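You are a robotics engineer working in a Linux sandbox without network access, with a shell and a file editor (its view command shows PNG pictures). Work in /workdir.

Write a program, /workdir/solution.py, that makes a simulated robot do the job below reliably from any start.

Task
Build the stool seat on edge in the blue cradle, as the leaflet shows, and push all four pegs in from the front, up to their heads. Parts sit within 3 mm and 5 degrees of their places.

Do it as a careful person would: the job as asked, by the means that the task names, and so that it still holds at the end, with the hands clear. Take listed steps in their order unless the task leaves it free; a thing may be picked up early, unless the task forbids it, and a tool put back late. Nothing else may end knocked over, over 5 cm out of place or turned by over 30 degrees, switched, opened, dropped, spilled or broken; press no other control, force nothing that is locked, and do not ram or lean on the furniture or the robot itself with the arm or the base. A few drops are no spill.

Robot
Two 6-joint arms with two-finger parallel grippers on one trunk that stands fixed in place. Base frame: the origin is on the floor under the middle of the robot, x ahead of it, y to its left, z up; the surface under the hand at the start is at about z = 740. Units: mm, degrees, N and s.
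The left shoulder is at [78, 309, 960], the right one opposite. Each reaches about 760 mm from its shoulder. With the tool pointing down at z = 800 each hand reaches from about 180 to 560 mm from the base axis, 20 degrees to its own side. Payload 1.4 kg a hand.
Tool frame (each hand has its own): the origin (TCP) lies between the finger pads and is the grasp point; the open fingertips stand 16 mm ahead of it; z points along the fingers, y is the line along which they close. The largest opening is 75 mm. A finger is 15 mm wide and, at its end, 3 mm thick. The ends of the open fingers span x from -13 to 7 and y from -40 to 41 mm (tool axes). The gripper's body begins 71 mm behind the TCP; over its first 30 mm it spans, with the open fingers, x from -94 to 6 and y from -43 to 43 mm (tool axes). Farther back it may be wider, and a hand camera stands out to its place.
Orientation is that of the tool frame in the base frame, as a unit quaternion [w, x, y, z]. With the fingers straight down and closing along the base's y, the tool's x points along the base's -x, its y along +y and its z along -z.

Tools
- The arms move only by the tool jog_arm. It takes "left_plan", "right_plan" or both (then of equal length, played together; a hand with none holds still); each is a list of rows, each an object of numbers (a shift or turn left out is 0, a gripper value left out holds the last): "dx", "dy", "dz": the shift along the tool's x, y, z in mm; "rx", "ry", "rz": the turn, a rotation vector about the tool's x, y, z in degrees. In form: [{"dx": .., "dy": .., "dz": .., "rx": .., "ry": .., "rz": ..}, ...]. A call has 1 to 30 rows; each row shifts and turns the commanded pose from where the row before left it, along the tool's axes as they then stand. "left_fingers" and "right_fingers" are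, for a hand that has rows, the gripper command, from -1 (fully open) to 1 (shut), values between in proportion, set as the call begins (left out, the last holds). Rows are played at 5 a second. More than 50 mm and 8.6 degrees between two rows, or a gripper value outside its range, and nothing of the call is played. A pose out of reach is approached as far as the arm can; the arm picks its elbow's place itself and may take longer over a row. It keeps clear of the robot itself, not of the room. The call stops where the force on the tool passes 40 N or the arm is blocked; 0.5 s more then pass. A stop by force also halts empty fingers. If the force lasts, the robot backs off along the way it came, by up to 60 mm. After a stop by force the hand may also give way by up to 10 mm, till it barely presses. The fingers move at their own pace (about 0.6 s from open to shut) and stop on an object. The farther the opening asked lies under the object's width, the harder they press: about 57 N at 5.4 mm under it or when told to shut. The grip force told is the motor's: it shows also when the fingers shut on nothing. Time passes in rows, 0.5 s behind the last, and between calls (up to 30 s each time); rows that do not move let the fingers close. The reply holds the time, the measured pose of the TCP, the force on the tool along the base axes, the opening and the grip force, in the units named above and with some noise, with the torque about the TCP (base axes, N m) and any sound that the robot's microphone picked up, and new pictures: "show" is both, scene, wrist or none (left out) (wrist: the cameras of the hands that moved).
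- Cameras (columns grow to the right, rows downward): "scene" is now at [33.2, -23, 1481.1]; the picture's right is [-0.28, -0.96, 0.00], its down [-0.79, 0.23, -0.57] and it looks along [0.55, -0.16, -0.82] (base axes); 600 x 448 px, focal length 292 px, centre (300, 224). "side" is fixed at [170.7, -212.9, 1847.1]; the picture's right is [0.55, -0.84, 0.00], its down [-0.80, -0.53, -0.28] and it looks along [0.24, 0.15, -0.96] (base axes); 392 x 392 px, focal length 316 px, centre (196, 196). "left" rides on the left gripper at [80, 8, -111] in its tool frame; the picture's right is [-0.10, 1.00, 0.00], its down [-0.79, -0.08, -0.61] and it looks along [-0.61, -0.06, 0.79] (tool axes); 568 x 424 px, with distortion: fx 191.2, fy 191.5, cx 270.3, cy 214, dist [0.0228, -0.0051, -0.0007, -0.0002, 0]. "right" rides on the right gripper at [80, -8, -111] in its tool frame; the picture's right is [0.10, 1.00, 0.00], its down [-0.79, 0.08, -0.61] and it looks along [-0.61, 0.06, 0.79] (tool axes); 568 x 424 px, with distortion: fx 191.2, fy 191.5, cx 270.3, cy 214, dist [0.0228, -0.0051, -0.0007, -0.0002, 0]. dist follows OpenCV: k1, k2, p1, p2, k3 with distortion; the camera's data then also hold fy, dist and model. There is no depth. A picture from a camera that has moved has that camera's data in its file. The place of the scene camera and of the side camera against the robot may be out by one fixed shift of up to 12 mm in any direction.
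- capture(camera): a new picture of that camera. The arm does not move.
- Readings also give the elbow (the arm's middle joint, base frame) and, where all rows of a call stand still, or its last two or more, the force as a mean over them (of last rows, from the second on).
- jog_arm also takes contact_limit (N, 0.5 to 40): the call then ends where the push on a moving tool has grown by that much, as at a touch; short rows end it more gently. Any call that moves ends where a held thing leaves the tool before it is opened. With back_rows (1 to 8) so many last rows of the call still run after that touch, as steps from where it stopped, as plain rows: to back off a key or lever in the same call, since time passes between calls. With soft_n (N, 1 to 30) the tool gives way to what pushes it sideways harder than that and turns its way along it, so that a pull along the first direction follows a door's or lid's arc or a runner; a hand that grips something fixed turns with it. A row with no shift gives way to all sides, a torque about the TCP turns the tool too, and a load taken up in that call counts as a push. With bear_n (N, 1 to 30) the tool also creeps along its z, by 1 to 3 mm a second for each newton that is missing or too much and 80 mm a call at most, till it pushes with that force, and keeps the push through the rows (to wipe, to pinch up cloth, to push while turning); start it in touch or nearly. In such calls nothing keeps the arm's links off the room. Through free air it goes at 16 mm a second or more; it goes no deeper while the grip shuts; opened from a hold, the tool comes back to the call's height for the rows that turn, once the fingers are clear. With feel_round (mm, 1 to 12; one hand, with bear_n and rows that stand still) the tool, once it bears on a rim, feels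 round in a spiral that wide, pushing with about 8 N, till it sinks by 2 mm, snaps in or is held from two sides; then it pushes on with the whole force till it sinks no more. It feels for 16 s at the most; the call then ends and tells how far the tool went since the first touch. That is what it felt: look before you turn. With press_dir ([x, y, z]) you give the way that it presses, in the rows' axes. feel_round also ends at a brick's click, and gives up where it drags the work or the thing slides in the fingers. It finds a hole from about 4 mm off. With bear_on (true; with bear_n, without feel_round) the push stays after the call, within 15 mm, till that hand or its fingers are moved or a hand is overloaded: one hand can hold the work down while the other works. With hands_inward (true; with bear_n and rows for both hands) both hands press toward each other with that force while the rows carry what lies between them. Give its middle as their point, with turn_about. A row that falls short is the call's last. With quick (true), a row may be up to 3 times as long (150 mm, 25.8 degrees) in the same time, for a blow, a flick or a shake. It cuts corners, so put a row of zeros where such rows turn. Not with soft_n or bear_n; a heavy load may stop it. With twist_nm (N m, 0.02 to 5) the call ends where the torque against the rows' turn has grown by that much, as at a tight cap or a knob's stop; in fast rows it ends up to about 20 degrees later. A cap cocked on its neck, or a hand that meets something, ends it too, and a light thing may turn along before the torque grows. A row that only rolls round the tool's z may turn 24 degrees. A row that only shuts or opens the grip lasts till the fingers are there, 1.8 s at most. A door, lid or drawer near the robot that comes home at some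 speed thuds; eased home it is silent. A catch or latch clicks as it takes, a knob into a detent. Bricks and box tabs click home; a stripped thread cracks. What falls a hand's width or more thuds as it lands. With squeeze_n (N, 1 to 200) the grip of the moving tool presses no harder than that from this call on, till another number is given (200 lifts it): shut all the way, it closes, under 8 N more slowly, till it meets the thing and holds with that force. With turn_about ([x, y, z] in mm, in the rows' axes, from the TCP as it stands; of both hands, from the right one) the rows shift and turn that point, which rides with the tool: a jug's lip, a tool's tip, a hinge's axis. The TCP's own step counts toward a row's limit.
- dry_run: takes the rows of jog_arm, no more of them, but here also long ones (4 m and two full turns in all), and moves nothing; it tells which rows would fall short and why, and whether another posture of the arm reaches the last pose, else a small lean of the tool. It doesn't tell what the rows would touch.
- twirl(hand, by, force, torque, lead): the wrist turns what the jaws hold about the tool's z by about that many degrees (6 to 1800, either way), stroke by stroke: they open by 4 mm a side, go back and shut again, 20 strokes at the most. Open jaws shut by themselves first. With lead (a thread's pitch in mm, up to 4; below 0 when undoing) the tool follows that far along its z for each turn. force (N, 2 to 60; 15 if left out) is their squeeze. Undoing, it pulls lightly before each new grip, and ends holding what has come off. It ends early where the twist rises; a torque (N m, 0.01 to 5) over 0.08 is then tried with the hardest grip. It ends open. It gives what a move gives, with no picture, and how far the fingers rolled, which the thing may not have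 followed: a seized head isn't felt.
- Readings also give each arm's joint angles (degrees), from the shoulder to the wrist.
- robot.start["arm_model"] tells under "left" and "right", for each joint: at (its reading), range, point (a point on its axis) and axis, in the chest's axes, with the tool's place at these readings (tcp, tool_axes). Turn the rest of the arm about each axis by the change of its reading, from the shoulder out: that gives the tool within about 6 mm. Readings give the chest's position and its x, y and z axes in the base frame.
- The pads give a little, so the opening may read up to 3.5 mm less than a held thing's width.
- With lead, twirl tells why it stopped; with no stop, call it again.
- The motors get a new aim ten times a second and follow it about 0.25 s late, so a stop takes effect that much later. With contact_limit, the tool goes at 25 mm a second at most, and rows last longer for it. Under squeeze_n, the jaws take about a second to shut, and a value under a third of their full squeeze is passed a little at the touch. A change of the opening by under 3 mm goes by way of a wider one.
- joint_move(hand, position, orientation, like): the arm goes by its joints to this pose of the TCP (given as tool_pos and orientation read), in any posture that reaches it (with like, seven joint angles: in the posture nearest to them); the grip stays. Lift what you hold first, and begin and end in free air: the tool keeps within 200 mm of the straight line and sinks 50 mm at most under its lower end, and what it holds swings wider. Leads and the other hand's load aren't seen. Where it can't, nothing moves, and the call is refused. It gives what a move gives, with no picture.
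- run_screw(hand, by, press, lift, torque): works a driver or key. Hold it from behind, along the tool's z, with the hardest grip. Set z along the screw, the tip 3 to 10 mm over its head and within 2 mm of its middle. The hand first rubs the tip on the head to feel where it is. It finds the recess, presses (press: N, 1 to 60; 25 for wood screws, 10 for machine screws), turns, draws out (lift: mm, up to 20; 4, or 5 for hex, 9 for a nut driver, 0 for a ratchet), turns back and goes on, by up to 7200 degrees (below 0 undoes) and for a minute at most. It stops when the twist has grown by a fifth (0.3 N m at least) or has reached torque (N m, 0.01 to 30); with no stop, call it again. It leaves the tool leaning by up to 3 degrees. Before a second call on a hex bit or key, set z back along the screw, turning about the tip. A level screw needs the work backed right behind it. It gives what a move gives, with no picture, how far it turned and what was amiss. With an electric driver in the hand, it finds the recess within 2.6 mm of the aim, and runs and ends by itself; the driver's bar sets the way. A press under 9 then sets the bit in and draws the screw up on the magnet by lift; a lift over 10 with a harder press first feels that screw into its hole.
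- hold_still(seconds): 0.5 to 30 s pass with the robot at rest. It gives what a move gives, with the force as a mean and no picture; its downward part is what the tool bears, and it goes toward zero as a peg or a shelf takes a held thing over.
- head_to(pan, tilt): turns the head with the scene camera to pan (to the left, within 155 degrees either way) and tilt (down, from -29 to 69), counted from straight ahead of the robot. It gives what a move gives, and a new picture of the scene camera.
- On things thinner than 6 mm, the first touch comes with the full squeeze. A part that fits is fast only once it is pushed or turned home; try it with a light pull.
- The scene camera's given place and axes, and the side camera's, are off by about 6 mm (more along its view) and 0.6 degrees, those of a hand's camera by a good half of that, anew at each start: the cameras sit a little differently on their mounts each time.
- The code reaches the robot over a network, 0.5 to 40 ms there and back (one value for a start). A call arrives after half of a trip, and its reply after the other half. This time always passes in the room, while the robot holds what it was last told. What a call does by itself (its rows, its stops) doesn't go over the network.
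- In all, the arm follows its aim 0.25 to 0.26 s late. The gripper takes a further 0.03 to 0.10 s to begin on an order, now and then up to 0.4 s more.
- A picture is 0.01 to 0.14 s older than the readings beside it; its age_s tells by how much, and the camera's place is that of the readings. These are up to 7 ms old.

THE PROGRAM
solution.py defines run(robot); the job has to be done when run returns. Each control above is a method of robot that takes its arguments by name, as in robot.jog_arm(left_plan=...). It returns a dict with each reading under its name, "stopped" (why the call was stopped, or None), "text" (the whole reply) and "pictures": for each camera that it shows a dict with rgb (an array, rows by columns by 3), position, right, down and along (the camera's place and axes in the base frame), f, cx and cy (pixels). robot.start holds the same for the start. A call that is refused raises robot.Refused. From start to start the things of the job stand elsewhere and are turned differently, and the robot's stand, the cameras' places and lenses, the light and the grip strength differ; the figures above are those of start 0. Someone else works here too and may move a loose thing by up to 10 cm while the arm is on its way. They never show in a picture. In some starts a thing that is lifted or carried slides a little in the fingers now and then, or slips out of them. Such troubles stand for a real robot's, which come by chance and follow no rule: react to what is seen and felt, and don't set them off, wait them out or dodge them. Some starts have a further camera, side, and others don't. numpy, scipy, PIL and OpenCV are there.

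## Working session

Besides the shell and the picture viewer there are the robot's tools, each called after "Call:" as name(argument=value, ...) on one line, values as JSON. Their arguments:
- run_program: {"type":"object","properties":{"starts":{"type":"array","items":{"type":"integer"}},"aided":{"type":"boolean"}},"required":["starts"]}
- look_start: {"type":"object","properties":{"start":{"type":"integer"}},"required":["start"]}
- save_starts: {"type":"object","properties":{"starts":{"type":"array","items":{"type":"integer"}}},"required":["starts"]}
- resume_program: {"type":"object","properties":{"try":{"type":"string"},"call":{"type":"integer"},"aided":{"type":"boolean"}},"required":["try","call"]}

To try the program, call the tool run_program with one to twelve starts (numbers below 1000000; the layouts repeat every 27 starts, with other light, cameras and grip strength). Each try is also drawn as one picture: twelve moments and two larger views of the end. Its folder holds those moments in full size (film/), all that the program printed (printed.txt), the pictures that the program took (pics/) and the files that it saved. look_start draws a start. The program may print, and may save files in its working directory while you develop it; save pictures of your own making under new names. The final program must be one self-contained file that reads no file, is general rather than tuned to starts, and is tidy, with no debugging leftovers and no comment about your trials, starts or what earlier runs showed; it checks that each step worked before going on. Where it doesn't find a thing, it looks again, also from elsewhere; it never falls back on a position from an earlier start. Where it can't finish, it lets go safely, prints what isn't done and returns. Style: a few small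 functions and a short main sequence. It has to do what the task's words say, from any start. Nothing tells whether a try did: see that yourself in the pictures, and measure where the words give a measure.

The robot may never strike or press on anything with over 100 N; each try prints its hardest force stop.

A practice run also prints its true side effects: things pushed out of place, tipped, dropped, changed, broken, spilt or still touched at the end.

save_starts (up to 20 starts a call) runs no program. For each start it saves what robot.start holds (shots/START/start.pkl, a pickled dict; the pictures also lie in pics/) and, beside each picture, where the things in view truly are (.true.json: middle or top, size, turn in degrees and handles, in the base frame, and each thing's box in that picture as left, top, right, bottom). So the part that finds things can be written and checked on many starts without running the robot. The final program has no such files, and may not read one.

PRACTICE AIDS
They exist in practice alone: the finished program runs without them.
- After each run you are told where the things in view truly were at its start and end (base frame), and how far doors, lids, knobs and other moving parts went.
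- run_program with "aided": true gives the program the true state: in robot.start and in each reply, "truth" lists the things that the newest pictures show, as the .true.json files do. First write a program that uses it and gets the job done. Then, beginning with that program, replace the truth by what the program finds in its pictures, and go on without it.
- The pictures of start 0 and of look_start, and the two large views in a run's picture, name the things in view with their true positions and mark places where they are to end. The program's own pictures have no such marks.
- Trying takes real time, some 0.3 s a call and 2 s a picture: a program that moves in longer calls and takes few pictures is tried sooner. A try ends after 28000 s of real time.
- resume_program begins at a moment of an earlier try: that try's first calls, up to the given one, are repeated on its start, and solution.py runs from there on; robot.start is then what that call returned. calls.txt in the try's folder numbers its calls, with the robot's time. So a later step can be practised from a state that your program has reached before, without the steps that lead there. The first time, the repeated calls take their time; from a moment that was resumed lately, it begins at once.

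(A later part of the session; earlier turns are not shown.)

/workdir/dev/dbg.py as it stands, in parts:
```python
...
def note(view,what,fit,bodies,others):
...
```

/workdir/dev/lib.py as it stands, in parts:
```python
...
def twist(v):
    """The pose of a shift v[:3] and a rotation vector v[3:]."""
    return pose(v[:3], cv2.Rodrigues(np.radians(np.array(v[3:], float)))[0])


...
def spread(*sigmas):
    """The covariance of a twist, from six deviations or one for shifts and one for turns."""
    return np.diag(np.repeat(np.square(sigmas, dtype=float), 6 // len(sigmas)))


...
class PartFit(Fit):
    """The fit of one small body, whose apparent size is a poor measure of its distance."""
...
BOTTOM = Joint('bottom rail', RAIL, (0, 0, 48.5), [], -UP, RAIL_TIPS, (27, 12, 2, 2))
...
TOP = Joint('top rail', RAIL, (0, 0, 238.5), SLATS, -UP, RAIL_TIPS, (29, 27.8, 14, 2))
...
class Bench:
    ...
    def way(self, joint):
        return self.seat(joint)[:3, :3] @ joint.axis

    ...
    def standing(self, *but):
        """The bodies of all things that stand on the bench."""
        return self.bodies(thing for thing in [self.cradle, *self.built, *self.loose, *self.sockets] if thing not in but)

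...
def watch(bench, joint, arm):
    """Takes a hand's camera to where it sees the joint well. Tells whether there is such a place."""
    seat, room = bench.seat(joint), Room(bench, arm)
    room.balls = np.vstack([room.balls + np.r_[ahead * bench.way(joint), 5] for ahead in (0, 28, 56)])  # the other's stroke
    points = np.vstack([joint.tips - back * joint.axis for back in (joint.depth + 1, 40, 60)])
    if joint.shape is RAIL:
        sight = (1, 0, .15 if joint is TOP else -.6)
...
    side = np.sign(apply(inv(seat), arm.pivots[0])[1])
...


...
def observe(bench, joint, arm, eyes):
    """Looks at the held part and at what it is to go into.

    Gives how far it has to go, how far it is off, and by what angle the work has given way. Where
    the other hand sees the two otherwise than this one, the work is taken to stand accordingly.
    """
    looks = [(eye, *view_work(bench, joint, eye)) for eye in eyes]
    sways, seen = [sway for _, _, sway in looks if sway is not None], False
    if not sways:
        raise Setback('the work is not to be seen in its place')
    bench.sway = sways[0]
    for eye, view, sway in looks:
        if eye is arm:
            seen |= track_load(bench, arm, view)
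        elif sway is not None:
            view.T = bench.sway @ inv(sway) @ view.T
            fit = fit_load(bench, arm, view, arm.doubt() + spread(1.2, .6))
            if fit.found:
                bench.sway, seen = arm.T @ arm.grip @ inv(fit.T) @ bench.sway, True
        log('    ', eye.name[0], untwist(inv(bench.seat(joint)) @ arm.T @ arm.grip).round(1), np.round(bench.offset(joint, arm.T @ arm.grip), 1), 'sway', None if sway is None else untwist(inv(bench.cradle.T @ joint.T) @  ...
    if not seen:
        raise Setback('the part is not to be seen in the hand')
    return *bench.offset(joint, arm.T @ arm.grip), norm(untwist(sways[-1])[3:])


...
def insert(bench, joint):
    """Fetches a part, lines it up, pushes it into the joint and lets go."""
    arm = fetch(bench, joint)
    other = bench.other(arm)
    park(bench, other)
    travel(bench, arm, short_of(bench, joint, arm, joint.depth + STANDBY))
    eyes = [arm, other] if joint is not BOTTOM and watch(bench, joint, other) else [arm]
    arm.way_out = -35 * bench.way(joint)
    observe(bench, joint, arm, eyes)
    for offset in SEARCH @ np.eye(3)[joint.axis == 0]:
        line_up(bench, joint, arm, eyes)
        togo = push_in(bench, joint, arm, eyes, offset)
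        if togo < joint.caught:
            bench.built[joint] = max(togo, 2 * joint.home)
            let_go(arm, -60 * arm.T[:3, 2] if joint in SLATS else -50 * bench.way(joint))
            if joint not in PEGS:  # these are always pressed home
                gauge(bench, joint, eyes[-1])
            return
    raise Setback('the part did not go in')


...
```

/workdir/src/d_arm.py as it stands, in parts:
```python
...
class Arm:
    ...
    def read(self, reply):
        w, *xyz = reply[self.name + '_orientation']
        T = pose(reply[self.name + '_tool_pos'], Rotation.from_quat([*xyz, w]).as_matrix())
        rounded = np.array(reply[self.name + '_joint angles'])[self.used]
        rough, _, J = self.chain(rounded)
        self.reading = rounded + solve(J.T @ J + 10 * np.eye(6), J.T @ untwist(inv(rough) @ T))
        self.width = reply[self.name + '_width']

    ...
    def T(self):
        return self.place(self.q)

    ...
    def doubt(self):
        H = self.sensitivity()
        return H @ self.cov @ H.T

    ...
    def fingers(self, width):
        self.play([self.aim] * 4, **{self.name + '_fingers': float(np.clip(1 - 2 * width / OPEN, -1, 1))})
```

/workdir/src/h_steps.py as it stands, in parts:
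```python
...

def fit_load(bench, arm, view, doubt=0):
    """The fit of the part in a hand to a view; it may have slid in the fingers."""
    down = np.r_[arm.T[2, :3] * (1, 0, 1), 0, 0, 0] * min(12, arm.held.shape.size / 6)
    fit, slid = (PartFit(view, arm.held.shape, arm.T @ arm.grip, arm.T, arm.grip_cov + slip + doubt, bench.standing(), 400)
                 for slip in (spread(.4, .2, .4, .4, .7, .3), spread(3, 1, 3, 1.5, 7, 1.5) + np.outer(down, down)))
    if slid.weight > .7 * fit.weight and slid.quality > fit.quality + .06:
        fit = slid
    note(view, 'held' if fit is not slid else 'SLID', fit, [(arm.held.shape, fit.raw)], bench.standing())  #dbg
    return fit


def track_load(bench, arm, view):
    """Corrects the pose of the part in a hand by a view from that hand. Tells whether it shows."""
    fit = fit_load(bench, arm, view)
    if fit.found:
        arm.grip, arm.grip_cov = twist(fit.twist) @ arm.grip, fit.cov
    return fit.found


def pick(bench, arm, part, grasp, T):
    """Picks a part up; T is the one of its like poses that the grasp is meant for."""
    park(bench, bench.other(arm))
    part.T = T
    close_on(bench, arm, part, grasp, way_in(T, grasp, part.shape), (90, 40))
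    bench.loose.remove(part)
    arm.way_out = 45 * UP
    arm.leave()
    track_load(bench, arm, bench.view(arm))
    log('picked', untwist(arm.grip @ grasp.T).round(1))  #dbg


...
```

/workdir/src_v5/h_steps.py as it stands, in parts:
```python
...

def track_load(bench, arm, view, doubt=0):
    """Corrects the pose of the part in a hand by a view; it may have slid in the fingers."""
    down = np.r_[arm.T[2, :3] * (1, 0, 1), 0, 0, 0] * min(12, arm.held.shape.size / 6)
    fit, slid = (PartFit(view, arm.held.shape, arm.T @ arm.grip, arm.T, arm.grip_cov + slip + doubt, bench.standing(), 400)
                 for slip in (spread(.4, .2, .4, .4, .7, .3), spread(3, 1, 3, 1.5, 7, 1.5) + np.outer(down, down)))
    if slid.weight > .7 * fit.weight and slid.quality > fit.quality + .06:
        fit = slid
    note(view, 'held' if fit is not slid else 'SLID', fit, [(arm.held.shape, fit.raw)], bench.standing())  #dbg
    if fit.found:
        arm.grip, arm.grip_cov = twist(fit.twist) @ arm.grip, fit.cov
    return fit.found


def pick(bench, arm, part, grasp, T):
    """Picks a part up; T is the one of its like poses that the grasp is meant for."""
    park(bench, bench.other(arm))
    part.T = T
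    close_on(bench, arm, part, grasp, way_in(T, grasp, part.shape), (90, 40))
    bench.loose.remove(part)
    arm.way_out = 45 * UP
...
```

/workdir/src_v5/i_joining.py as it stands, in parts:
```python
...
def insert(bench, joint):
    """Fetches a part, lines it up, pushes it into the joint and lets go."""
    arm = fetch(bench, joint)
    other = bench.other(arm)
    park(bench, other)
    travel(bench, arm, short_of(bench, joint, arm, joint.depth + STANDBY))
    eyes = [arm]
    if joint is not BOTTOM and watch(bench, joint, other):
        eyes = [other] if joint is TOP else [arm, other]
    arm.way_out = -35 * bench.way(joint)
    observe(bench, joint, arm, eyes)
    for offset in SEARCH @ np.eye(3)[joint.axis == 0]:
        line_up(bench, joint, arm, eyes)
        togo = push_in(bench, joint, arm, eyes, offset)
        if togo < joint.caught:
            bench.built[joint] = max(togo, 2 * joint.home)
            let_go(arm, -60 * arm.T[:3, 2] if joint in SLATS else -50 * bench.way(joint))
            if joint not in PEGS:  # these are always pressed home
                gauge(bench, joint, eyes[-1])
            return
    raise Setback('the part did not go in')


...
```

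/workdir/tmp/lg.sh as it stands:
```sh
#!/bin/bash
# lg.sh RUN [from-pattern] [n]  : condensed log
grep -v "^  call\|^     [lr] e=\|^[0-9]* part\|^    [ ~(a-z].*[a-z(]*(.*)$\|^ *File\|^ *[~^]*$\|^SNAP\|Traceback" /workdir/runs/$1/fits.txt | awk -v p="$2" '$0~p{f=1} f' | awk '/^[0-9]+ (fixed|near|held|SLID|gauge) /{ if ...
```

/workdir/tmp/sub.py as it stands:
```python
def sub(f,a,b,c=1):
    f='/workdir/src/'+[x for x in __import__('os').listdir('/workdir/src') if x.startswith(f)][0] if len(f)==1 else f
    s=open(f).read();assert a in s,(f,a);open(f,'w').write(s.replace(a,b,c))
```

```bash
cd /workdir; for s in 73 74 75 76 77 78 90; do echo == $s; awk '/^## /{p=($0~/## top rail None/)} p&&/^effort/{e++} p' runs/043_start$s/fits.txt | awk '/^effort.*False|^effort 0/{g=1} g' | grep " e=\|push\|Setback" | sed -n 4,11p | cut -c1-150; done; grep -n "Setback: the right hand does not" -B22 runs/043_start77/fits.txt | grep -v "^[0-9]*- *[~^]*$" | head -24 | cut -c1-170
```

```text
== 73
     l e=[-0.    0.41 -0.23  0.05  0.09 -0.27] side=[-1 -1  1 -1  1 -1] run=[0.9 1.5 8.8 7.2 0.8 0.9] -> [ 1.1 -0.2 -2.5]
  push 19.5 0 aside 0.8 [0. 0. 0.] slat[ -9  71 144]0 rail[ -8  -1 258]0
     l e=[ 0.01  0.22 -0.59  0.59  0.1   0.13] side=[-1 -1  1 -1  1  1] run=[0.  0.5 2.8 2.9 0.  0.3] -> [0.1 0.1 0.5]
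  push 12.4 0 aside 0.3 [0. 0. 0.] slat[ -9  71 144]0 rail[ -7  -1 252]0
     l e=[ 0.17 -0.06 -0.02 -0.4   0.11  0.32] side=[ 0  1 -1  1  0  0] run=[ 0.2  1.6 14.3 12.8  0.1  0.3] -> [ 0.2 -1.6  1.1]
== 74
     r e=[ 0.08 -1.24  0.46 -0.55  0.37 -0.1 ] side=[ 1 -1  1 -1  1 -1] run=[ 0.8  3.1 12.   8.9  0.8  0.8] -> [ 0.  -0.3  8.2]
  push 30.8 1 aside 2.0 [0. 0. 0.] slat[ -6  53 144]0 rail[-11 -20 269]2
     r e=[ 0.08 -0.16  0.79 -0.34 -0.03  0.14] side=[ 1 -1  1 -1  1 -1] run=[0.8 2.7 9.1 6.4 0.8 0.8] -> [-1.4  0.3 -2.5]
     r e=[ 0.02 -0.55 -0.69  0.04  0.56 -0.11] side=[ 1 -1  1 -1  1 -1] run=[ 0.8  3.3 12.4  9.1  0.8  0.8] -> [ 2.1 -0.5  7.9]
  push 30.9 1 aside 3.1 [0. 0. 0.] slat[ -6  53 144]0 rail[ -8 -20 269]2
     r e=[ 0.07  0.18 -0.02  0.12  0.4  -0.28] side=[ 1 -1  1 -1  1 -1] run=[0.8 2.2 8.  5.9 0.8 0.8] -> [ 0.3 -0.4 -2.1]
     r e=[ 0.08 -1.08  0.23 -0.5   0.54  0.15] side=[ 1 -1  1 -1  1 -1] run=[ 0.8  3.6 13.   9.4  0.8  0.8] -> [ 0.7 -0.4  7.9]
  push 30.5 1 aside 1.3 [1.6 0.  0. ] slat[ -6  53 144]0 rail[ -8 -20 268]2
== 75
     l e=[ 0.01 -1.07  0.4  -0.97 -0.    0.21] side=[-1 -1  1 -1  1 -1] run=[0.8 1.5 8.9 7.4 0.8 0.8] -> [ 1.  -0.3  7.1]
  push 30.2 1 aside 1.3 [0. 0. 0.] slat[ 14  69 144]1 rail[ 13  -4 268]1
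     l e=[ 0.01 -0.83  0.22 -1.18  0.05  0.6 ] side=[-1  1 -1  1  1 -1] run=[0.  2.5 2.9 3.  0.  0.9] -> [ 2.2 -0.4  6.3]
  push 29.0 2 aside 1.4 [0. 0. 0.] slat[ 16  69 144]2 rail[ 17  -4 267]1
     l e=[ 0.18 -0.03  0.38 -0.31  0.14  0.07] side=[-1 -1  1 -1  1 -1] run=[0.8 1.8 7.3 5.5 0.8 0.8] -> [-0.5 -1.1 -1.8]
     l e=[-0.11  0.42 -0.74  0.48  0.29 -0.11] side=[-1 -1  1 -1  1 -1] run=[0.8 4.6 7.3 5.6 0.8 0.8] -> [ 1.6  1.3 -0.4]
     l e=[-0.01 -0.36  0.37 -0.29 -0.03 -0.14] side=[-1 -1  1 -1  1 -1] run=[0.8 1.  5.8 4.8 0.8 0.8] -> [-0.3  0.1  1.2]
     l e=[-0.05  0.01 -1.43  0.83 -0.13 -0.31] side=[-1 -1  1 -1  1 -1] run=[0.8 1.3 8.5 7.3 0.8 0.8] -> [ 1.7 -0.1  6.9]
== 76
     l e=[-0.03  0.2  -0.44  0.42  0.05 -0.21] side=[-1  1  1 -1 -1 -1] run=[0.8 0.8 4.2 4.1 0.8 0.8] -> [0.6 0.3 0.3]
     l e=[ 0.09  0.09 -0.21  0.12  0.2   0.07] side=[-1  1  1 -1 -1 -1] run=[0.8 0.8 4.1 4.1 0.8 2.6] -> [ 0.2 -0.4 -0.1]
     l e=[ 0.02  0.42 -0.66  0.73 -0.07 -0.03] side=[-1 -1  1 -1 -1 -1] run=[0.8 0.9 6.9 6.6 0.8 0.8] -> [-0.  -0.3 -0.3]
  push 18.9 0 aside 2.0 [0. 0. 0.] slat[-15  66 144]0 rail[-14  -6 258]2
     l e=[ 0.12  0.6  -0.92  1.25  0.29 -0.32] side=[-1 -1  1 -1  1 -1] run=[0.1 1.4 4.2 4.8 0.4 0.3] -> [-0.3 -0.4 -1.7]
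  push 12.0 0 aside 3.2 [0. 0. 0.] slat[-14  67 144]0 rail[-13  -5 251]1
     l e=[ 0.   -0.76  1.27 -1.08 -0.03 -0.11] side=[ 0  1 -1  1  0  0] run=[ 0.1  0.2 11.2 11.2  0.   0.1] -> [-0.9  0.1  0.3]
== 77
     r e=[ 0.09 -0.46  1.44 -0.97  0.09  0.21] side=[ 1 -1  1 -1 -1 -1] run=[0.8 2.9 9.4 6.5 0.8 0.8] -> [-0.9  0.3 -2.9]
     r e=[ 0.04  0.83 -1.49  0.8  -0.19 -0.03] side=[ 1 -1  1 -1 -1 -1] run=[ 0.8  3.5 10.7  7.2  0.8  0.8] -> [0.7 1.2 0.1]
     r e=[-0.09 -0.38 -1.46  0.87  0.07 -0.3 ] side=[ 1 -1  1 -1 -1 -1] run=[ 0.8  5.  15.7 10.7  0.8  0.8] -> [ 1.1 -0.8 10.1]
  push 33.2 1 aside 2.1 [0. 0. 0.] slat[ 10  65 144]0 rail[  7  -8 269]2
     r e=[-0.08  0.45 -1.31  0.95 -0.14 -0.07] side=[ 1 -1  1 -1 -1 -1] run=[ 0.8  5.3 14.3  9.   0.8  0.8] -> [ 0.  -0.4  2.2]
     r e=[ 0.02 -0.38  0.94 -0.55  0.11  0.25] side=[ 1 -1  1 -1 -1 -1] run=[ 0.8  5.  13.7  8.7  0.8  0.8] -> [-0.6 -0.3 -1.2]
     r e=[-0.   -0.73 -0.75 -0.07 -0.39 -0.42] side=[ 1 -1  1 -1 -1 -1] run=[ 0.8  5.7 17.1 11.4  0.8  0.8] -> [ 1.2  1.4 11. ]
  push 34.0 1 aside 1.4 [0. 0. 0.] slat[ 10  65 144]0 rail[  7  -8 270]2
== 78
     l e=[ 0.06  0.33  0.32 -0.19  0.31  0.05] side=[-1 -1  1 -1  1  1] run=[0.8 1.1 7.8 6.9 0.8 0.8] -> [-0.   0.2 -4.9]
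  push 17.2 0 aside 1.0 [0. 0. 0.] slat[ -2  70 144]0 rail[  0  -2 256]1
     l e=[-0.    0.31  0.31 -0.12  0.01 -0.2 ] side=[-1 -1  1 -1  1  1] run=[0.  1.2 4.  4.3 0.  1. ] -> [-0.3  0.2 -4.2]
  push 5.8 0 aside 0.9 [0. 0. 0.] slat[ -2  70 144]0 rail[  0  -2 245]0
     l e=[ 0.08 -0.58  0.64 -0.92 -0.03 -0.02] side=[ 0  1 -1  1  0  0] run=[ 0.1  0.9 12.9 12.   0.   0.1] -> [ 0.2 -0.9  2.6]
== 90
     l e=[ 0.02 -0.39  1.83 -0.8   0.03  0.33] side=[ 1 -1  1 -1 -1  1] run=[0.8 1.5 6.9 5.4 0.8 0.8] -> [-2.4  0.6 -6. ]
     l e=[-0.1  -0.04  1.22 -0.24 -0.15  0.17] side=[ 1 -1  1 -1 -1  1] run=[0.8 1.5 6.8 5.4 0.8 0.8] -> [-1.9  1.3 -6.3]
     l e=[-0.13 -0.18 -0.73 -0.83 -2.   -0.08] side=[ 1 -1  1 -1 -1  1] run=[ 0.8  2.  10.2  8.1  0.8  0.8] -> [-0.  -2.4 11. ]
  push 34.6 1 aside 2.8 [0. 0. 0.] slat[ -6  71 144]0 rail[ -8  -3 271]2
     l e=[-0.03  0.49  0.02  0.75 -0.27 -0.1 ] side=[ 1 -1  1 -1 -1  1] run=[0.8 2.2 5.1 6.3 0.8 3.8] -> [-1.8  0.5 -5.7]
     l e=[-0.02  0.28  0.17 -0.01 -0.11  0.14] side=[ 1 -1  1 -1 -1  1] run=[0.8 0.8 4.9 4.5 0.8 0.8] -> [-0.4  0.1 -3.5]
     l e=[ 0.04  0.19  0.36 -0.4  -0.08  0.15] side=[ 1 -1  1 -1 -1  1] run=[0.8 1.  7.4 6.8 0.8 0.8] -> [-0.3 -0.4 -3.2]
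  push 18.9 0 aside 0.8 [0. 0. 0.] slat[ -6  71 144]0 rail[ -7  -1 257]1
748-  call 235 jog_arm t=502.8  [] w=75.1,23.5 
749-111 fixed q0.59 w448 [ 0.  0. -0.  0. -0.  0.]
750-111 near q0.72 w446 [-1.8 -0.2  3.  -0.6  0.4 -0.2]
751-110 held q0.76 w126 [ 0.1  0.   0.1 -0.1 -0.5  0.1]
752-     r [ 2.3  2.2 30.8  1.1 -1.5 -0.1] [32.5  2.9] sway None
753-111 held q0.76 w212 [ 0.1  4.1 -1.7  0.2 -0.3 -0.3]
754-     l [-1.8  0.9 31.8  1.4 -1.9 -0.1] [34.   1.4] sway [2.2 0.4 0.4 0.5]
755-  push 34.0 1 aside 1.4 [0. 0. 0.] slat[ 10  65 144]0 rail[  7  -8 270]2
756-!! Traceback (most recent call last):
757-  File "solution.py", line 1583, in build
758-    (press_home if joint in bench.built else insert)(bench, joint)
760-  File "solution.py", line 1498, in insert
761-    line_up(bench, joint, arm, eyes)
763-  File "solution.py", line 1446, in line_up
764-    arm.settle(short_of(bench, joint, arm, joint.depth + 7), bench.way(joint))
766-  File "solution.py", line 594, in settle
767-    start = self.line(shift(*-RUN_IN * way) @ goal)
768-  File "solution.py", line 580, in line
769-    raise Setback(f'the {self.name} hand does not reach far enough')
770:<run_path>.Setback: the right hand does not reach far enough
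--
786-112 near q0.00 w0 [0. 0. 0. 0. 0. 0.]
787-  call 242 jog_arm t=523.9  [] w=75.1,23.5 
788-113 fixed q0.78 w413 [-2.2 -2.4  1.1  0.1 -0.3  0.1]
```

```bash
cd /workdir; PYTHONPATH=tmp python3 - <<'E'
from sub import sub
s=open('src/h_steps.py').read();a=s.index('def fit_load');b=s.index('def pick(')
s=s[:a]+'''def track_load(bench, arm, view, doubt=0):
    """Corrects the pose of the part in a hand by a view, and tells whether it shows; it may have slid in the fingers.

    The other hand's camera is in doubt about this arm: that share of the correction is laid on the work instead.
    """
    down = np.r_[arm.T[2, :3] * (1, 0, 1), 0, 0, 0] * min(12, arm.held.shape.size / 6)
    covs = arm.grip_cov + [spread(.4, .2, .4, .4, .7, .3), spread(3, 1, 3, 1.5, 7, 1.5) + np.outer(down, down)]
    fits = [PartFit(view, arm.held.shape, arm.T @ arm.grip, arm.T, cov + doubt, bench.standing(), 400) for cov in covs]
    slid = int(fits[1].weight > .7 * fits[0].weight and fits[1].quality > fits[0].quality + .06)
    fit, cov = fits[slid], covs[slid]
    note(view, 'SLID' if slid else 'held', fit, [(arm.held.shape, fit.raw)], bench.standing())  #dbg
    if fit.found:
        gain = cov @ inv(cov + doubt)
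        arm.grip, arm.grip_cov = twist(gain @ fit.twist) @ arm.grip, cov - gain @ (cov + doubt - fit.cov) @ gain.T
        bench.sway = arm.T @ arm.grip @ inv(fit.T) @ bench.sway
    return fit.found


'''+s[b:]
open('src/h_steps.py','w').write(s)
sub('i','''            fit = fit_load(bench, arm, view, arm.doubt() + spread(1.2, .6))
            if fit.found:
                bench.sway, seen = arm.T @ arm.grip @ inv(fit.T) @ bench.sway, True
''','''            seen |= track_load(bench, arm, view, arm.doubt() + (spread(1.2, .6) if arm in eyes else spread(4, 1)))
''')
sub('i','''    """Looks at the held part and at what it is to go into.

    Gives how far it has to go, how far it is off, and by what angle the work has given way. Where
    the other hand sees the two otherwise than this one, the work is taken to stand accordingly.
    """''','''    """Looks at the held part and the work. Gives how far it has to go, how far it is off, and the work's lean."""''')
sub('i','''    eyes = [arm, other] if joint is not BOTTOM and watch(bench, joint, other) else [arm]
''','''    eyes = [arm]
    if joint is not BOTTOM and watch(bench, joint, other):
        eyes = [other] if joint is TOP else [arm, other]
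''')
sub('i','sight = (1, 0, .15 if joint is TOP else -.6)','sight = (1, 0, .33 if joint is TOP else -.6)')
E
tmp/lg.sh 043_start75 "## left peg of the bottom" 60 260
```

```text
 |## left peg of the bottom rail None |pick 2.4 left [422.79 298.27 755.24] [-20.5 0. 12. 0. 135. 0. ]146 f0.71/1011 |sight True 0.33 [423.97 299.18 755.46] [2.97 0.4 2.42 0.87 0.67 0.51]
147 f0.68/831 |sight True 0.1 [424.51 299.06 754.66] [2.36 0.32 1.11 0.81 0.52 0.5 ]
148 f0.68/575 |sight True 0.01 [424.92 298.97 755.02] [2.18 0.33 0.54 0.82 0.6 0.56] |miss [-0.3 -0.4 0.1 -0.1 -0.2 -0.5]
149 f0.68/862 h0.82/30 |picked [-0.8 -0.2 -1.3 -1. 1.1 0.2] |effort 0 False
150 f0.68/756 n0.81/108
151 f0.68/916 n0.84/143
150 h0.79/29 | l [-41.5 3.7 0.9 0.6 -0.4 1. ] [41.5 4.1] sway [-0.3 -0.1 0.3 0.3]
151 h0.78/22 | r [-44. 4.6 2.3 0.7 -0. 1.2] [44. 5.1] sway [ 0.1 0.8 -0. -0.1]
152 f0.68/769 n0.83/112
153 f0.63/908 n0.81/142
152 h0.83/29 | l [-29.2 -1.2 -1.6 0.3 -0.3 -0.4] [29.2 1.5] sway [-0.3 -0. 0.3 0.3]
153 h0.73/23 | r [-31.4 -0.3 -0.6 0.4 0.2 -0.1] [31.4 0.6] sway [ 0.5 1. 0.1 -0.1]
154 f0.66/805 n0.80/124
155 f0.61/883 n0.81/136
154 h0.83/29 | l [-19.8 -1.4 -1.8 -0.1 0.6 -0.7] [19.8 2. ] sway [-0.1 -0. 0.4 0.4]
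155 h0.67/24 | r [-21.8 -0.6 -0.9 -0. 1.1 -0.4] [21.8 1.3] sway [ 1. 0.8 0. -0.2] | push 21.8 1 aside 1.3 [0. 0. 0.] rail[12 -4 49]0 peg[-22 67 48]89
156 f0.66/796 n0.79/120
157 f0.49/885 n0.84/138
156 h0.84/29 | l [-20.2 -1.3 -1.9 0.2 0.5 -0.9] [20.2 2. ] sway [ 0.2 -0.1 0.5 0.4]
157 h0.67/20 | r [-21.7 -0.6 -0.8 0.2 0.9 -0.9] [21.7 1.1] sway [ 0.9 0.5 -0. -0.8] | push 21.7 2 aside 1.1 [0. 0. 0.] rail[13 -4 49]0 peg[-22 67 48]89
158 f0.54/800 n0.81/126
159 f0.32/869 n0.52/140
158 h0.82/29 | l [-17.8 -1.3 -4.4 -0.3 0.4 1. ] [17.8 4.5] sway [ 1.4 -0.8 0.6 0.4]
159 h0.70/19 | r [-18.9 -0.6 -2.7 -0.2 0.6 1. ] [18.9 3. ] sway [ 3.2 0.2 0.4 -0.3] | push 18.9 0 aside 3.0 [0. 0. 0.] rail[17 -3 49]0 peg[-16 67 45]89
160 f0.55/777 n0.83/121
161 f0.33/868 n0.55/143
160 h0.83/29 | l [-18.5 -1.4 -6. 0.2 1. -0.1] [18.5 6.4] sway [ 0.7 -0.3 0.7 0.5]
161 h0.77/18 | r [-18.8 -1.1 -5.2 0.2 1.3 -0. ] [18.8 5.7] sway [ 3. 1.2 0.5 -0.1] | push 18.8 1 aside 5.7 [0. 0. 0.] rail[17 -3 49]0 peg[-16 67 44]89
162 f0.60/767 n0.77/120
163 f0.31/851 n0.50/144
162 h0.82/29 | l [-19.3 -1.8 -7.5 -0. 1.3 -0.8] [19.4 8. ] sway [0.3 0. 0.6 0.5]
163 h0.76/17 | r [-18.9 -1.4 -6.5 0. 1.5 -0.8] [18.9 7. ] sway [2.8 0.8 0.5 0. ] | push 18.9 2 aside 7.0 [0. 0. 0.] rail[17 -3 49]0 peg[-16 67 42]88
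164 f0.50/772 n0.76/125
165 f0.34/857 n0.31/145
164 h0.84/29 | l [-16.2 -0.9 -6.9 0. 1. -0.3] [16.2 7.3] sway [1.7 0.6 0.5 0.3] | r [-16.2 -0.9 -6.9 0. 1. -0.3] [16.2 7.3] sway None | push 16.2 0 aside 7.3 [0. 0. 0.] rail[20 -2 49]0 peg[-11 69 43]89
166 f0.52/765 n0.76/125
167 f0.34/855 n0.27/143
166 h0.81/29 | l [-16.8 -0.1 -7.9 0.2 1.3 -0.4] [16.8 8.4] sway [0.7 0.5 0.3 0.3] | r [-16.8 -0.1 -7.9 0.2 1.3 -0.4] [16.8 8.4] sway None | push 16.8 1 aside 8.4 [0. 0. 0.] rail[20 -2 49]0 peg[-11 69 42]88
168 f0.54/761 n0.74/124
169 f0.34/854 n0.29/144
168 h0.83/29 | l [-18.1 0.7 -7.8 0.3 2. -0.7] [18.2 8.6] sway [ 0.3 -0.2 0.5 0.6] | r [-18.1 0.7 -7.8 0.3 2. -0.7] [18.2 8.6] sway None | push 18.2 2 aside 8.6 [0. 0. 0.] rail[20 -2 49]0 peg[-11 70 42]88
170 f0.51/767 n0.69/130
171 f0.36/859 n0.29/154
170 h0.83/29 | l [-16.7 1.6 -5.5 0.1 1.8 -0.4] [16.7 6.2] sway [ 0. -0.1 0.3 0.3] | r [-16.7 1.6 -5.5 0.1 1.8 -0.4] [16.7 6.2] sway None | push 16.7 3 aside 6.2 [0. 0. 0.] rail[22 -2 49]0 peg[-8 71 45]89
172 f0.47/780 n0.75/145
173 f0.34/863 n0.31/153
172 h0.84/29 | l [-13.1 2.6 -3.7 0.3 1.2 0. ] [13.1 4.2] sway [ 0.7 -0. 1.6 -0.1] | r [-13.1 2.6 -3.7 0.3 1.2 0. ] [13.1 4.2] sway None | push 13.1 0 aside 4.2 [0. 0. 0.] rail[24 -1 49]0 peg[-5 72 47]89
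174 f0.52/769 n0.63/127
175 f0.34/857 n0.29/154
174 h0.82/30 | l [-15.2 -0.1 -6.3 0.4 1.7 -0.3] [15.3 6.9] sway [0.3 0.1 0.1 0.2] | r [-15.2 -0.1 -6.3 0.4 1.7 -0.3] [15.3 6.9] sway None | push 15.3 1 aside 6.9 [0. 0. 0.] rail[24 -1 49]0 peg[-5 72 44]89
176 f0.51/763 n0.66/131
177 f0.32/855 n0.25/154
176 h0.84/30 | l [-15.3 0.4 -7.4 0.6 1.8 -0.6] [15.3 8.1] sway [ 0.3 -0. 0.1 0.2] | r [-15.3 0.4 -7.4 0.6 1.8 -0.6] [15.3 8.1] sway None | push 15.3 2 aside 8.1 [0. 0. 0.] rail[24 -1 49]0 peg[-5 73 43]89
178 f0.51/777 n0.72/116
179 f0.37/893 n0.25/160
178 h0.83/29 | l [-29.5 0.9 -1.2 -0.2 0.5 0.9] [29.5 1.4] sway [0.1 0.1 0.1 0.3] | r [-29.5 0.9 -1.2 -0.2 0.5 0.9] [29.5 1.4] sway None
180 f0.50/816 n0.76/125
181 f0.36/865 n0.28/155
180 h0.84/30 | l [-15.7 0.6 -0.4 0. 0.1 0. ] [15.7 0.7] sway [ 0. -0.9 0.3 0.1] | r [-15.7 0.6 -0.4 0. 0.1 0. ] [15.7 0.7] sway None | push 15.7 0 aside 0.7 [0. 0. 0.] rail[26 -1 49]0 peg[-5 70 51]91
182 f0.50/783 n0.66/129
```

```bash
cd /workdir; ls; wc -l src/*; ls tmp | head -80; ps aux | grep python | head
```

```text
dev
pics
runs
shots
solution.py
src
src_v1
src_v2
src_v3
src_v4
src_v5
start0
tmp
   71 src/a_geometry.py
   96 src/b_shapes.py
  174 src/c_tracker.py
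  283 src/d_arm.py
  195 src/e_bench.py
  136 src/f_finding.py
  139 src/g_grasps.py
  286 src/h_steps.py
  227 src/i_joining.py
 1607 total
__pycache__
a.png
ba1.py
ba2.py
ba3.py
bl.py
blur.py
cache_030_start27.pkl
cache_030_start31.pkl
cache_030_start33.pkl
cache_030_start36.pkl
cache_031_start39.pkl
cache_031_start41.pkl
cache_031_start42.pkl
cache_031_start43.pkl
cache_031_start44.pkl
cache_031_start45.pkl
cache_031_start47.pkl
cache_031_start48.pkl
cache_031_start50.pkl
cache_031_start51.pkl
cache_031_start53.pkl
cache_031_start56.pkl
cal.py
col.py
cradleG.pkl
crop.py
det.py
det2.py
det3.py
det4.py
det5.py
e1.py
e2.py
edges.py
ev.py
fing.py
fr.py
fr2.py
g1.py
g2.py
g3.py
g4.py
gd.py
h1.py
hold.py
j1.py
j2.py
js.py
k1.py
lg.sh
m.jpg
m.png
m2.png
mks.py
mode
mont.py
moves.py
obs6.pkl
p.py
p2.py
p9.py
plan.py
pu.sh
pv.sh
q3.py
ra.py
reach.py
reach2.py
rel.py
rows.pkl
rows.py
rows2.py
sag.py
show.py
sn.py
sock.py
sock2.py
sub.py
sv.py
agent     4850  0.0  0.0   4320  2624 ?        S    15:07   0:00 grep python
```

```bash
cd /workdir; cat src/i_joining.py
```

```text
# ---------------------------------------------------------------- putting in

SEARCH = 1.6 * np.array([(0, 0), (0, 0), (1, 0), (-1, 0), (0, 1), (0, -1)])  # where to try, beside an opening as it is seen


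def watch(bench, joint, arm):
    """Takes a hand's camera to where it sees the joint well. Tells whether there is such a place."""
    seat, room = bench.seat(joint), Room(bench, arm)
    room.balls = np.vstack([room.balls + np.r_[ahead * bench.way(joint), 5] for ahead in (0, 28, 56)])  # the other's stroke
    points = np.vstack([joint.tips - back * joint.axis for back in (joint.depth + 1, 40, 60)])
    if joint.shape is RAIL:
        sight = (1, 0, .33 if joint is TOP else -.6)
        return look_at(bench, room, apply(seat, points - (13, 0, 0)), seat[:3, :3] @ sight, 190)
    side = np.sign(apply(inv(seat), arm.pivots[0])[1])
    return look_at(bench, room, apply(seat, points), seat[:3, :3] @ (.5, -side, -.4), 160)


def view_work(bench, joint, arm):
    """A new view from a hand's camera, and how the parts that a joint goes into have swayed, if they show."""
    bench.sway = EYE
    view = bench.view(arm, steady=TOP not in joint.hosts)
    if not joint.hosts:
        return view, EYE
    A = adjoint(inv(arm.T) @ bench.seat(BOTTOM))
    play = spread(.7, .7, .2, .1, 2.5 if TOP in joint.hosts else 1 if joint is TOP else .5, .3)
    fit = bench.fit(view, joint.hosts, arm.T, arm.doubt() + A @ play @ A.T)
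    return view, fit.move if fit.found else None


def observe(bench, joint, arm, eyes):
    """Looks at the held part and the work. Gives how far it has to go, how far it is off, and the work's lean."""
    looks = [(eye, *view_work(bench, joint, eye)) for eye in eyes]
    sways, seen = [sway for _, _, sway in looks if sway is not None], False
    if not sways:
        raise Setback('the work is not to be seen in its place')
    bench.sway = sways[0]
    for eye, view, sway in looks:
        if eye is arm:
            seen |= track_load(bench, arm, view)
        elif sway is not None:
            view.T = bench.sway @ inv(sway) @ view.T
            seen |= track_load(bench, arm, view, arm.doubt() + (spread(1.2, .6) if arm in eyes else spread(4, 1)))
        log('    ', eye.name[0], untwist(inv(bench.seat(joint)) @ arm.T @ arm.grip).round(1), np.round(bench.offset(joint, arm.T @ arm.grip), 1), 'sway', None if sway is None else untwist(inv(bench.cradle.T @ joint.T) @ sway @ bench.cradle.T @ joint.T).round(1)[[0, 1, 2, 4]])  #dbg
    if not seen:
        raise Setback('the part is not to be seen in the hand')
    return *bench.offset(joint, arm.T @ arm.grip), norm(untwist(sways[-1])[3:])


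def short_of(bench, joint, arm, togo, offset=0):
    """The pose of the tool that leaves its part so far short of the seat, and by the offset beside it."""
    return bench.seat(joint) @ shift(*offset - togo * joint.axis) @ inv(arm.grip)


def line_up(bench, joint, arm, eyes):
    """Brings the held part to rest right before its opening, where arm and grip are measured anew."""
    for attempt in range(5):
        arm.settle(short_of(bench, joint, arm, joint.depth + 7), bench.way(joint))
        if observe(bench, joint, arm, eyes)[1] < 2 + attempt / 2:
            return
    raise Setback('the part cannot be lined up')


def push_in(bench, joint, arm, eyes, offset):
    """Runs the held part into its opening and pushes it on, step by step. Gives how far it then has to go."""
    togo, stalls, force = joint.depth - 1.5, 0, 0 if TOP in joint.hosts else 1.5 if joint in PEGS else 2.5
    arm.settle(short_of(bench, joint, arm, joint.depth + 3, offset), bench.way(joint), beyond=10)
    for _ in range(12):
        before, (togo, aside, lean) = togo, observe(bench, joint, arm, eyes)
        stalls = stalls + 1 if before - togo < 1.5 else 0
        log('  push', round(togo, 1), stalls, 'aside', round(aside, 1), offset, truth_near(bench, joint))  #dbg
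        missed = togo > joint.depth + 1.5 or togo > joint.depth - 1.2 and (stalls > 1 or aside > 2.2 + norm(offset))
        stuck = stalls > (0 if togo < joint.caught - 4 else 3) or lean > 3.5
        if togo < joint.enough or missed or stuck:
            break
        arm.advance(short_of(bench, joint, arm, max(togo - 8, joint.enough - 4), offset))
        if stalls and force:
            arm.shove(min(stalls, 2) * force * bench.way(joint), apply(arm.T @ arm.grip, joint.tips.mean(0)))
    return togo


def gauge(bench, joint, eye):
    """Measures how far the part in a joint has yet to go. Tells whether it is there; None if the work doesn't show."""
    view, sway = view_work(bench, joint, eye)
    if sway is None:
        return None
    bench.sway, along = sway, np.r_[joint.axis, 0, 0, 0]
    play, others = spread(.35, .3 + 60 / joint.shape.size) + 25 * np.outer(along, along), bench.standing(joint)
    poses = [bench.seat(joint) @ shift(*-togo * joint.axis) for togo in (0, max(bench.built[joint], 8))]
    fit = max((PartFit(view, joint.shape, T, T @ shift(*.6 * joint.tips.mean(0)), play, others) for T in poses),
              key=lambda fit: fit.quality)
    note(view, 'gauge', fit, [(joint.shape, fit.raw)], others)  #dbg
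    if fit.found and along @ fit.cov @ along < 2.5:
        bench.built[joint] = bench.offset(joint, fit.T)[0]
    log('  gauge', eye.name, round(bench.offset(joint, fit.T)[0], 1), 'sd', np.sqrt(along @ fit.cov @ along).round(2), untwist(inv(bench.seat(joint)) @ fit.T).round(1), truth_near(bench, joint))  #dbg
    bench.sway = EYE
    return bool(fit.found)


def insert(bench, joint):
    """Fetches a part, lines it up, pushes it into the joint and lets go."""
    arm = fetch(bench, joint)
    other = bench.other(arm)
    park(bench, other)
    travel(bench, arm, short_of(bench, joint, arm, joint.depth + STANDBY))
    eyes = [arm]
    if joint is not BOTTOM and watch(bench, joint, other):
        eyes = [other] if joint is TOP else [arm, other]
    arm.way_out = -35 * bench.way(joint)
    observe(bench, joint, arm, eyes)
    for offset in SEARCH @ np.eye(3)[joint.axis == 0]:
        line_up(bench, joint, arm, eyes)
        togo = push_in(bench, joint, arm, eyes, offset)
        if togo < joint.caught:
            bench.built[joint] = max(togo, 2 * joint.home)
            let_go(arm, -60 * arm.T[:3, 2] if joint in SLATS else -50 * bench.way(joint))
            if joint not in PEGS:  # these are always pressed home
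                gauge(bench, joint, eyes[-1])
            return
    raise Setback('the part did not go in')


def prodding(bench, joint):
    """The arm and the tool's pose that set the shut fingertips on the part's back, when it is home."""
    back = {PEG: (-22.5, 0, 0), SLAT: (0, 0, 109), RAIL: (0, RNG.choice(SIDES) * PITCH / 2, 15)}[joint.shape]
    spot, corner = bench.seat(joint) @ shift(*back), shift(12 if joint.shape is PEG else -7, 0, -16)
    poses = [(abs(heading) / 20 + abs(lean - 55) / 10, spot @ turn(z=heading) @ leaning(0, 0, lean) @ corner)
             for heading in (0, -20, 20) for lean in (55, 48, 62)]
    rooms = [Room(bench, arm, floor=0, but=[joint], alone=True) for arm in bench.arms]
    best = least((cost + strain(room, T, [-45 * bench.way(joint)], 0) + norm((room.arm.T - T)[:3, 3]) / 200, room.arm, T)
                 for room in rooms for cost, T in poses)
    if not best:
        raise Setback('no hand reaches the part')
    return best[1:]


def press_home(bench, joint):
    """Presses a part that stands proud home with the fingertips, while the other hand watches."""
    arm, T = prodding(bench, joint)
    eye, way, beyond = bench.other(arm), bench.way(joint), 8
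    park(bench, eye)
    arm.fingers(0)
    travel(bench, arm, shift(*-(bench.built[joint] + 25) * way) @ T)
    sway = view_work(bench, joint, arm)[1]
    T = T if sway is None else sway @ T
    eye = eye if watch(bench, joint, eye) else arm
    if not gauge(bench, joint, eye) and not (there := gauge(bench, joint, arm)):
        if there is not None:
            del bench.built[joint]
        raise Setback('the part is not to be seen in its joint')
    for _ in range(6):
        before = bench.built[joint]
        arm.way_out = -(25 + beyond) * way
        arm.settle(shift(*-(before + 4) * way) @ T, way, beyond=int(before + 4 + beyond))
        arm.leave()
        gauge(bench, joint, eye)
        if max(before, bench.built[joint]) <= joint.home:
            return
        beyond = min(beyond + bench.built[joint] + 2, 22)
    if bench.built[joint] > joint.home:
        raise Setback('the part does not go home')


# ---------------------------------------------------------------- the job

PATIENCE = 20  # setbacks


def back_off(bench):
    """After a setback: notes what the hands still hold and takes them clear."""
    bench.sway, bench.surveyed = EYE, False
    for arm in bench.arms:
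        with contextlib.suppress(Setback):
            if arm.held:
                arm.fingers(0)
        if arm.width < EMPTY:
            arm.held = None
        with contextlib.suppress(Setback):
            if not arm.held and arm.way_out is not None:
                arm.fingers(arm.width + 20)
            arm.leave()


def unfinished(bench):
    return [joint for joint in JOINTS if bench.built.get(joint, np.inf) > joint.home]


def build(bench):
    """Works through the joints in their order, and goes on after setbacks."""
    while unfinished(bench) and bench.setbacks < PATIENCE:
        joint = unfinished(bench)[0]
        try:
            if not bench.cradle:
                survey(bench)
            log('##', joint.name, bench.built.get(joint))  #dbg
            snap(bench)  #dbg
            (press_home if joint in bench.built else insert)(bench, joint)
            print(short(joint), f'{bench.built[joint]:.1f}', end='; ')  #dbg
        except (Setback, bench.robot.Refused) as why:
            print(f'{joint.name}: {why}')
            log('!!', traceback.format_exc()[-900:])  #dbg
            bench.setbacks += 1
            back_off(bench)


def finish(bench):
    """Lays down what is still held, takes the hands clear and tells what isn't done."""
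    for arm in bench.arms * 3:
        with contextlib.suppress(Setback, bench.robot.Refused):
            if arm.held:
                lay_down(bench, arm, dict.fromkeys(bench.arms, {}))
    for arm in bench.arms:
        with contextlib.suppress(Setback, bench.robot.Refused):
            if arm.held:
                let_go(arm, 50 * UP)
            park(bench, arm)
    left = ', '.join(joint.name for joint in unfinished(bench))
    print(f'Not done: {left}.' if left else 'The seat is built and all four pegs are home.')


def run(robot):
    bench = Bench(robot)
    for arm in bench.arms:
        fit_mount(arm, robot.start['pictures'][arm.name])
    build(bench)
    finish(bench)
```

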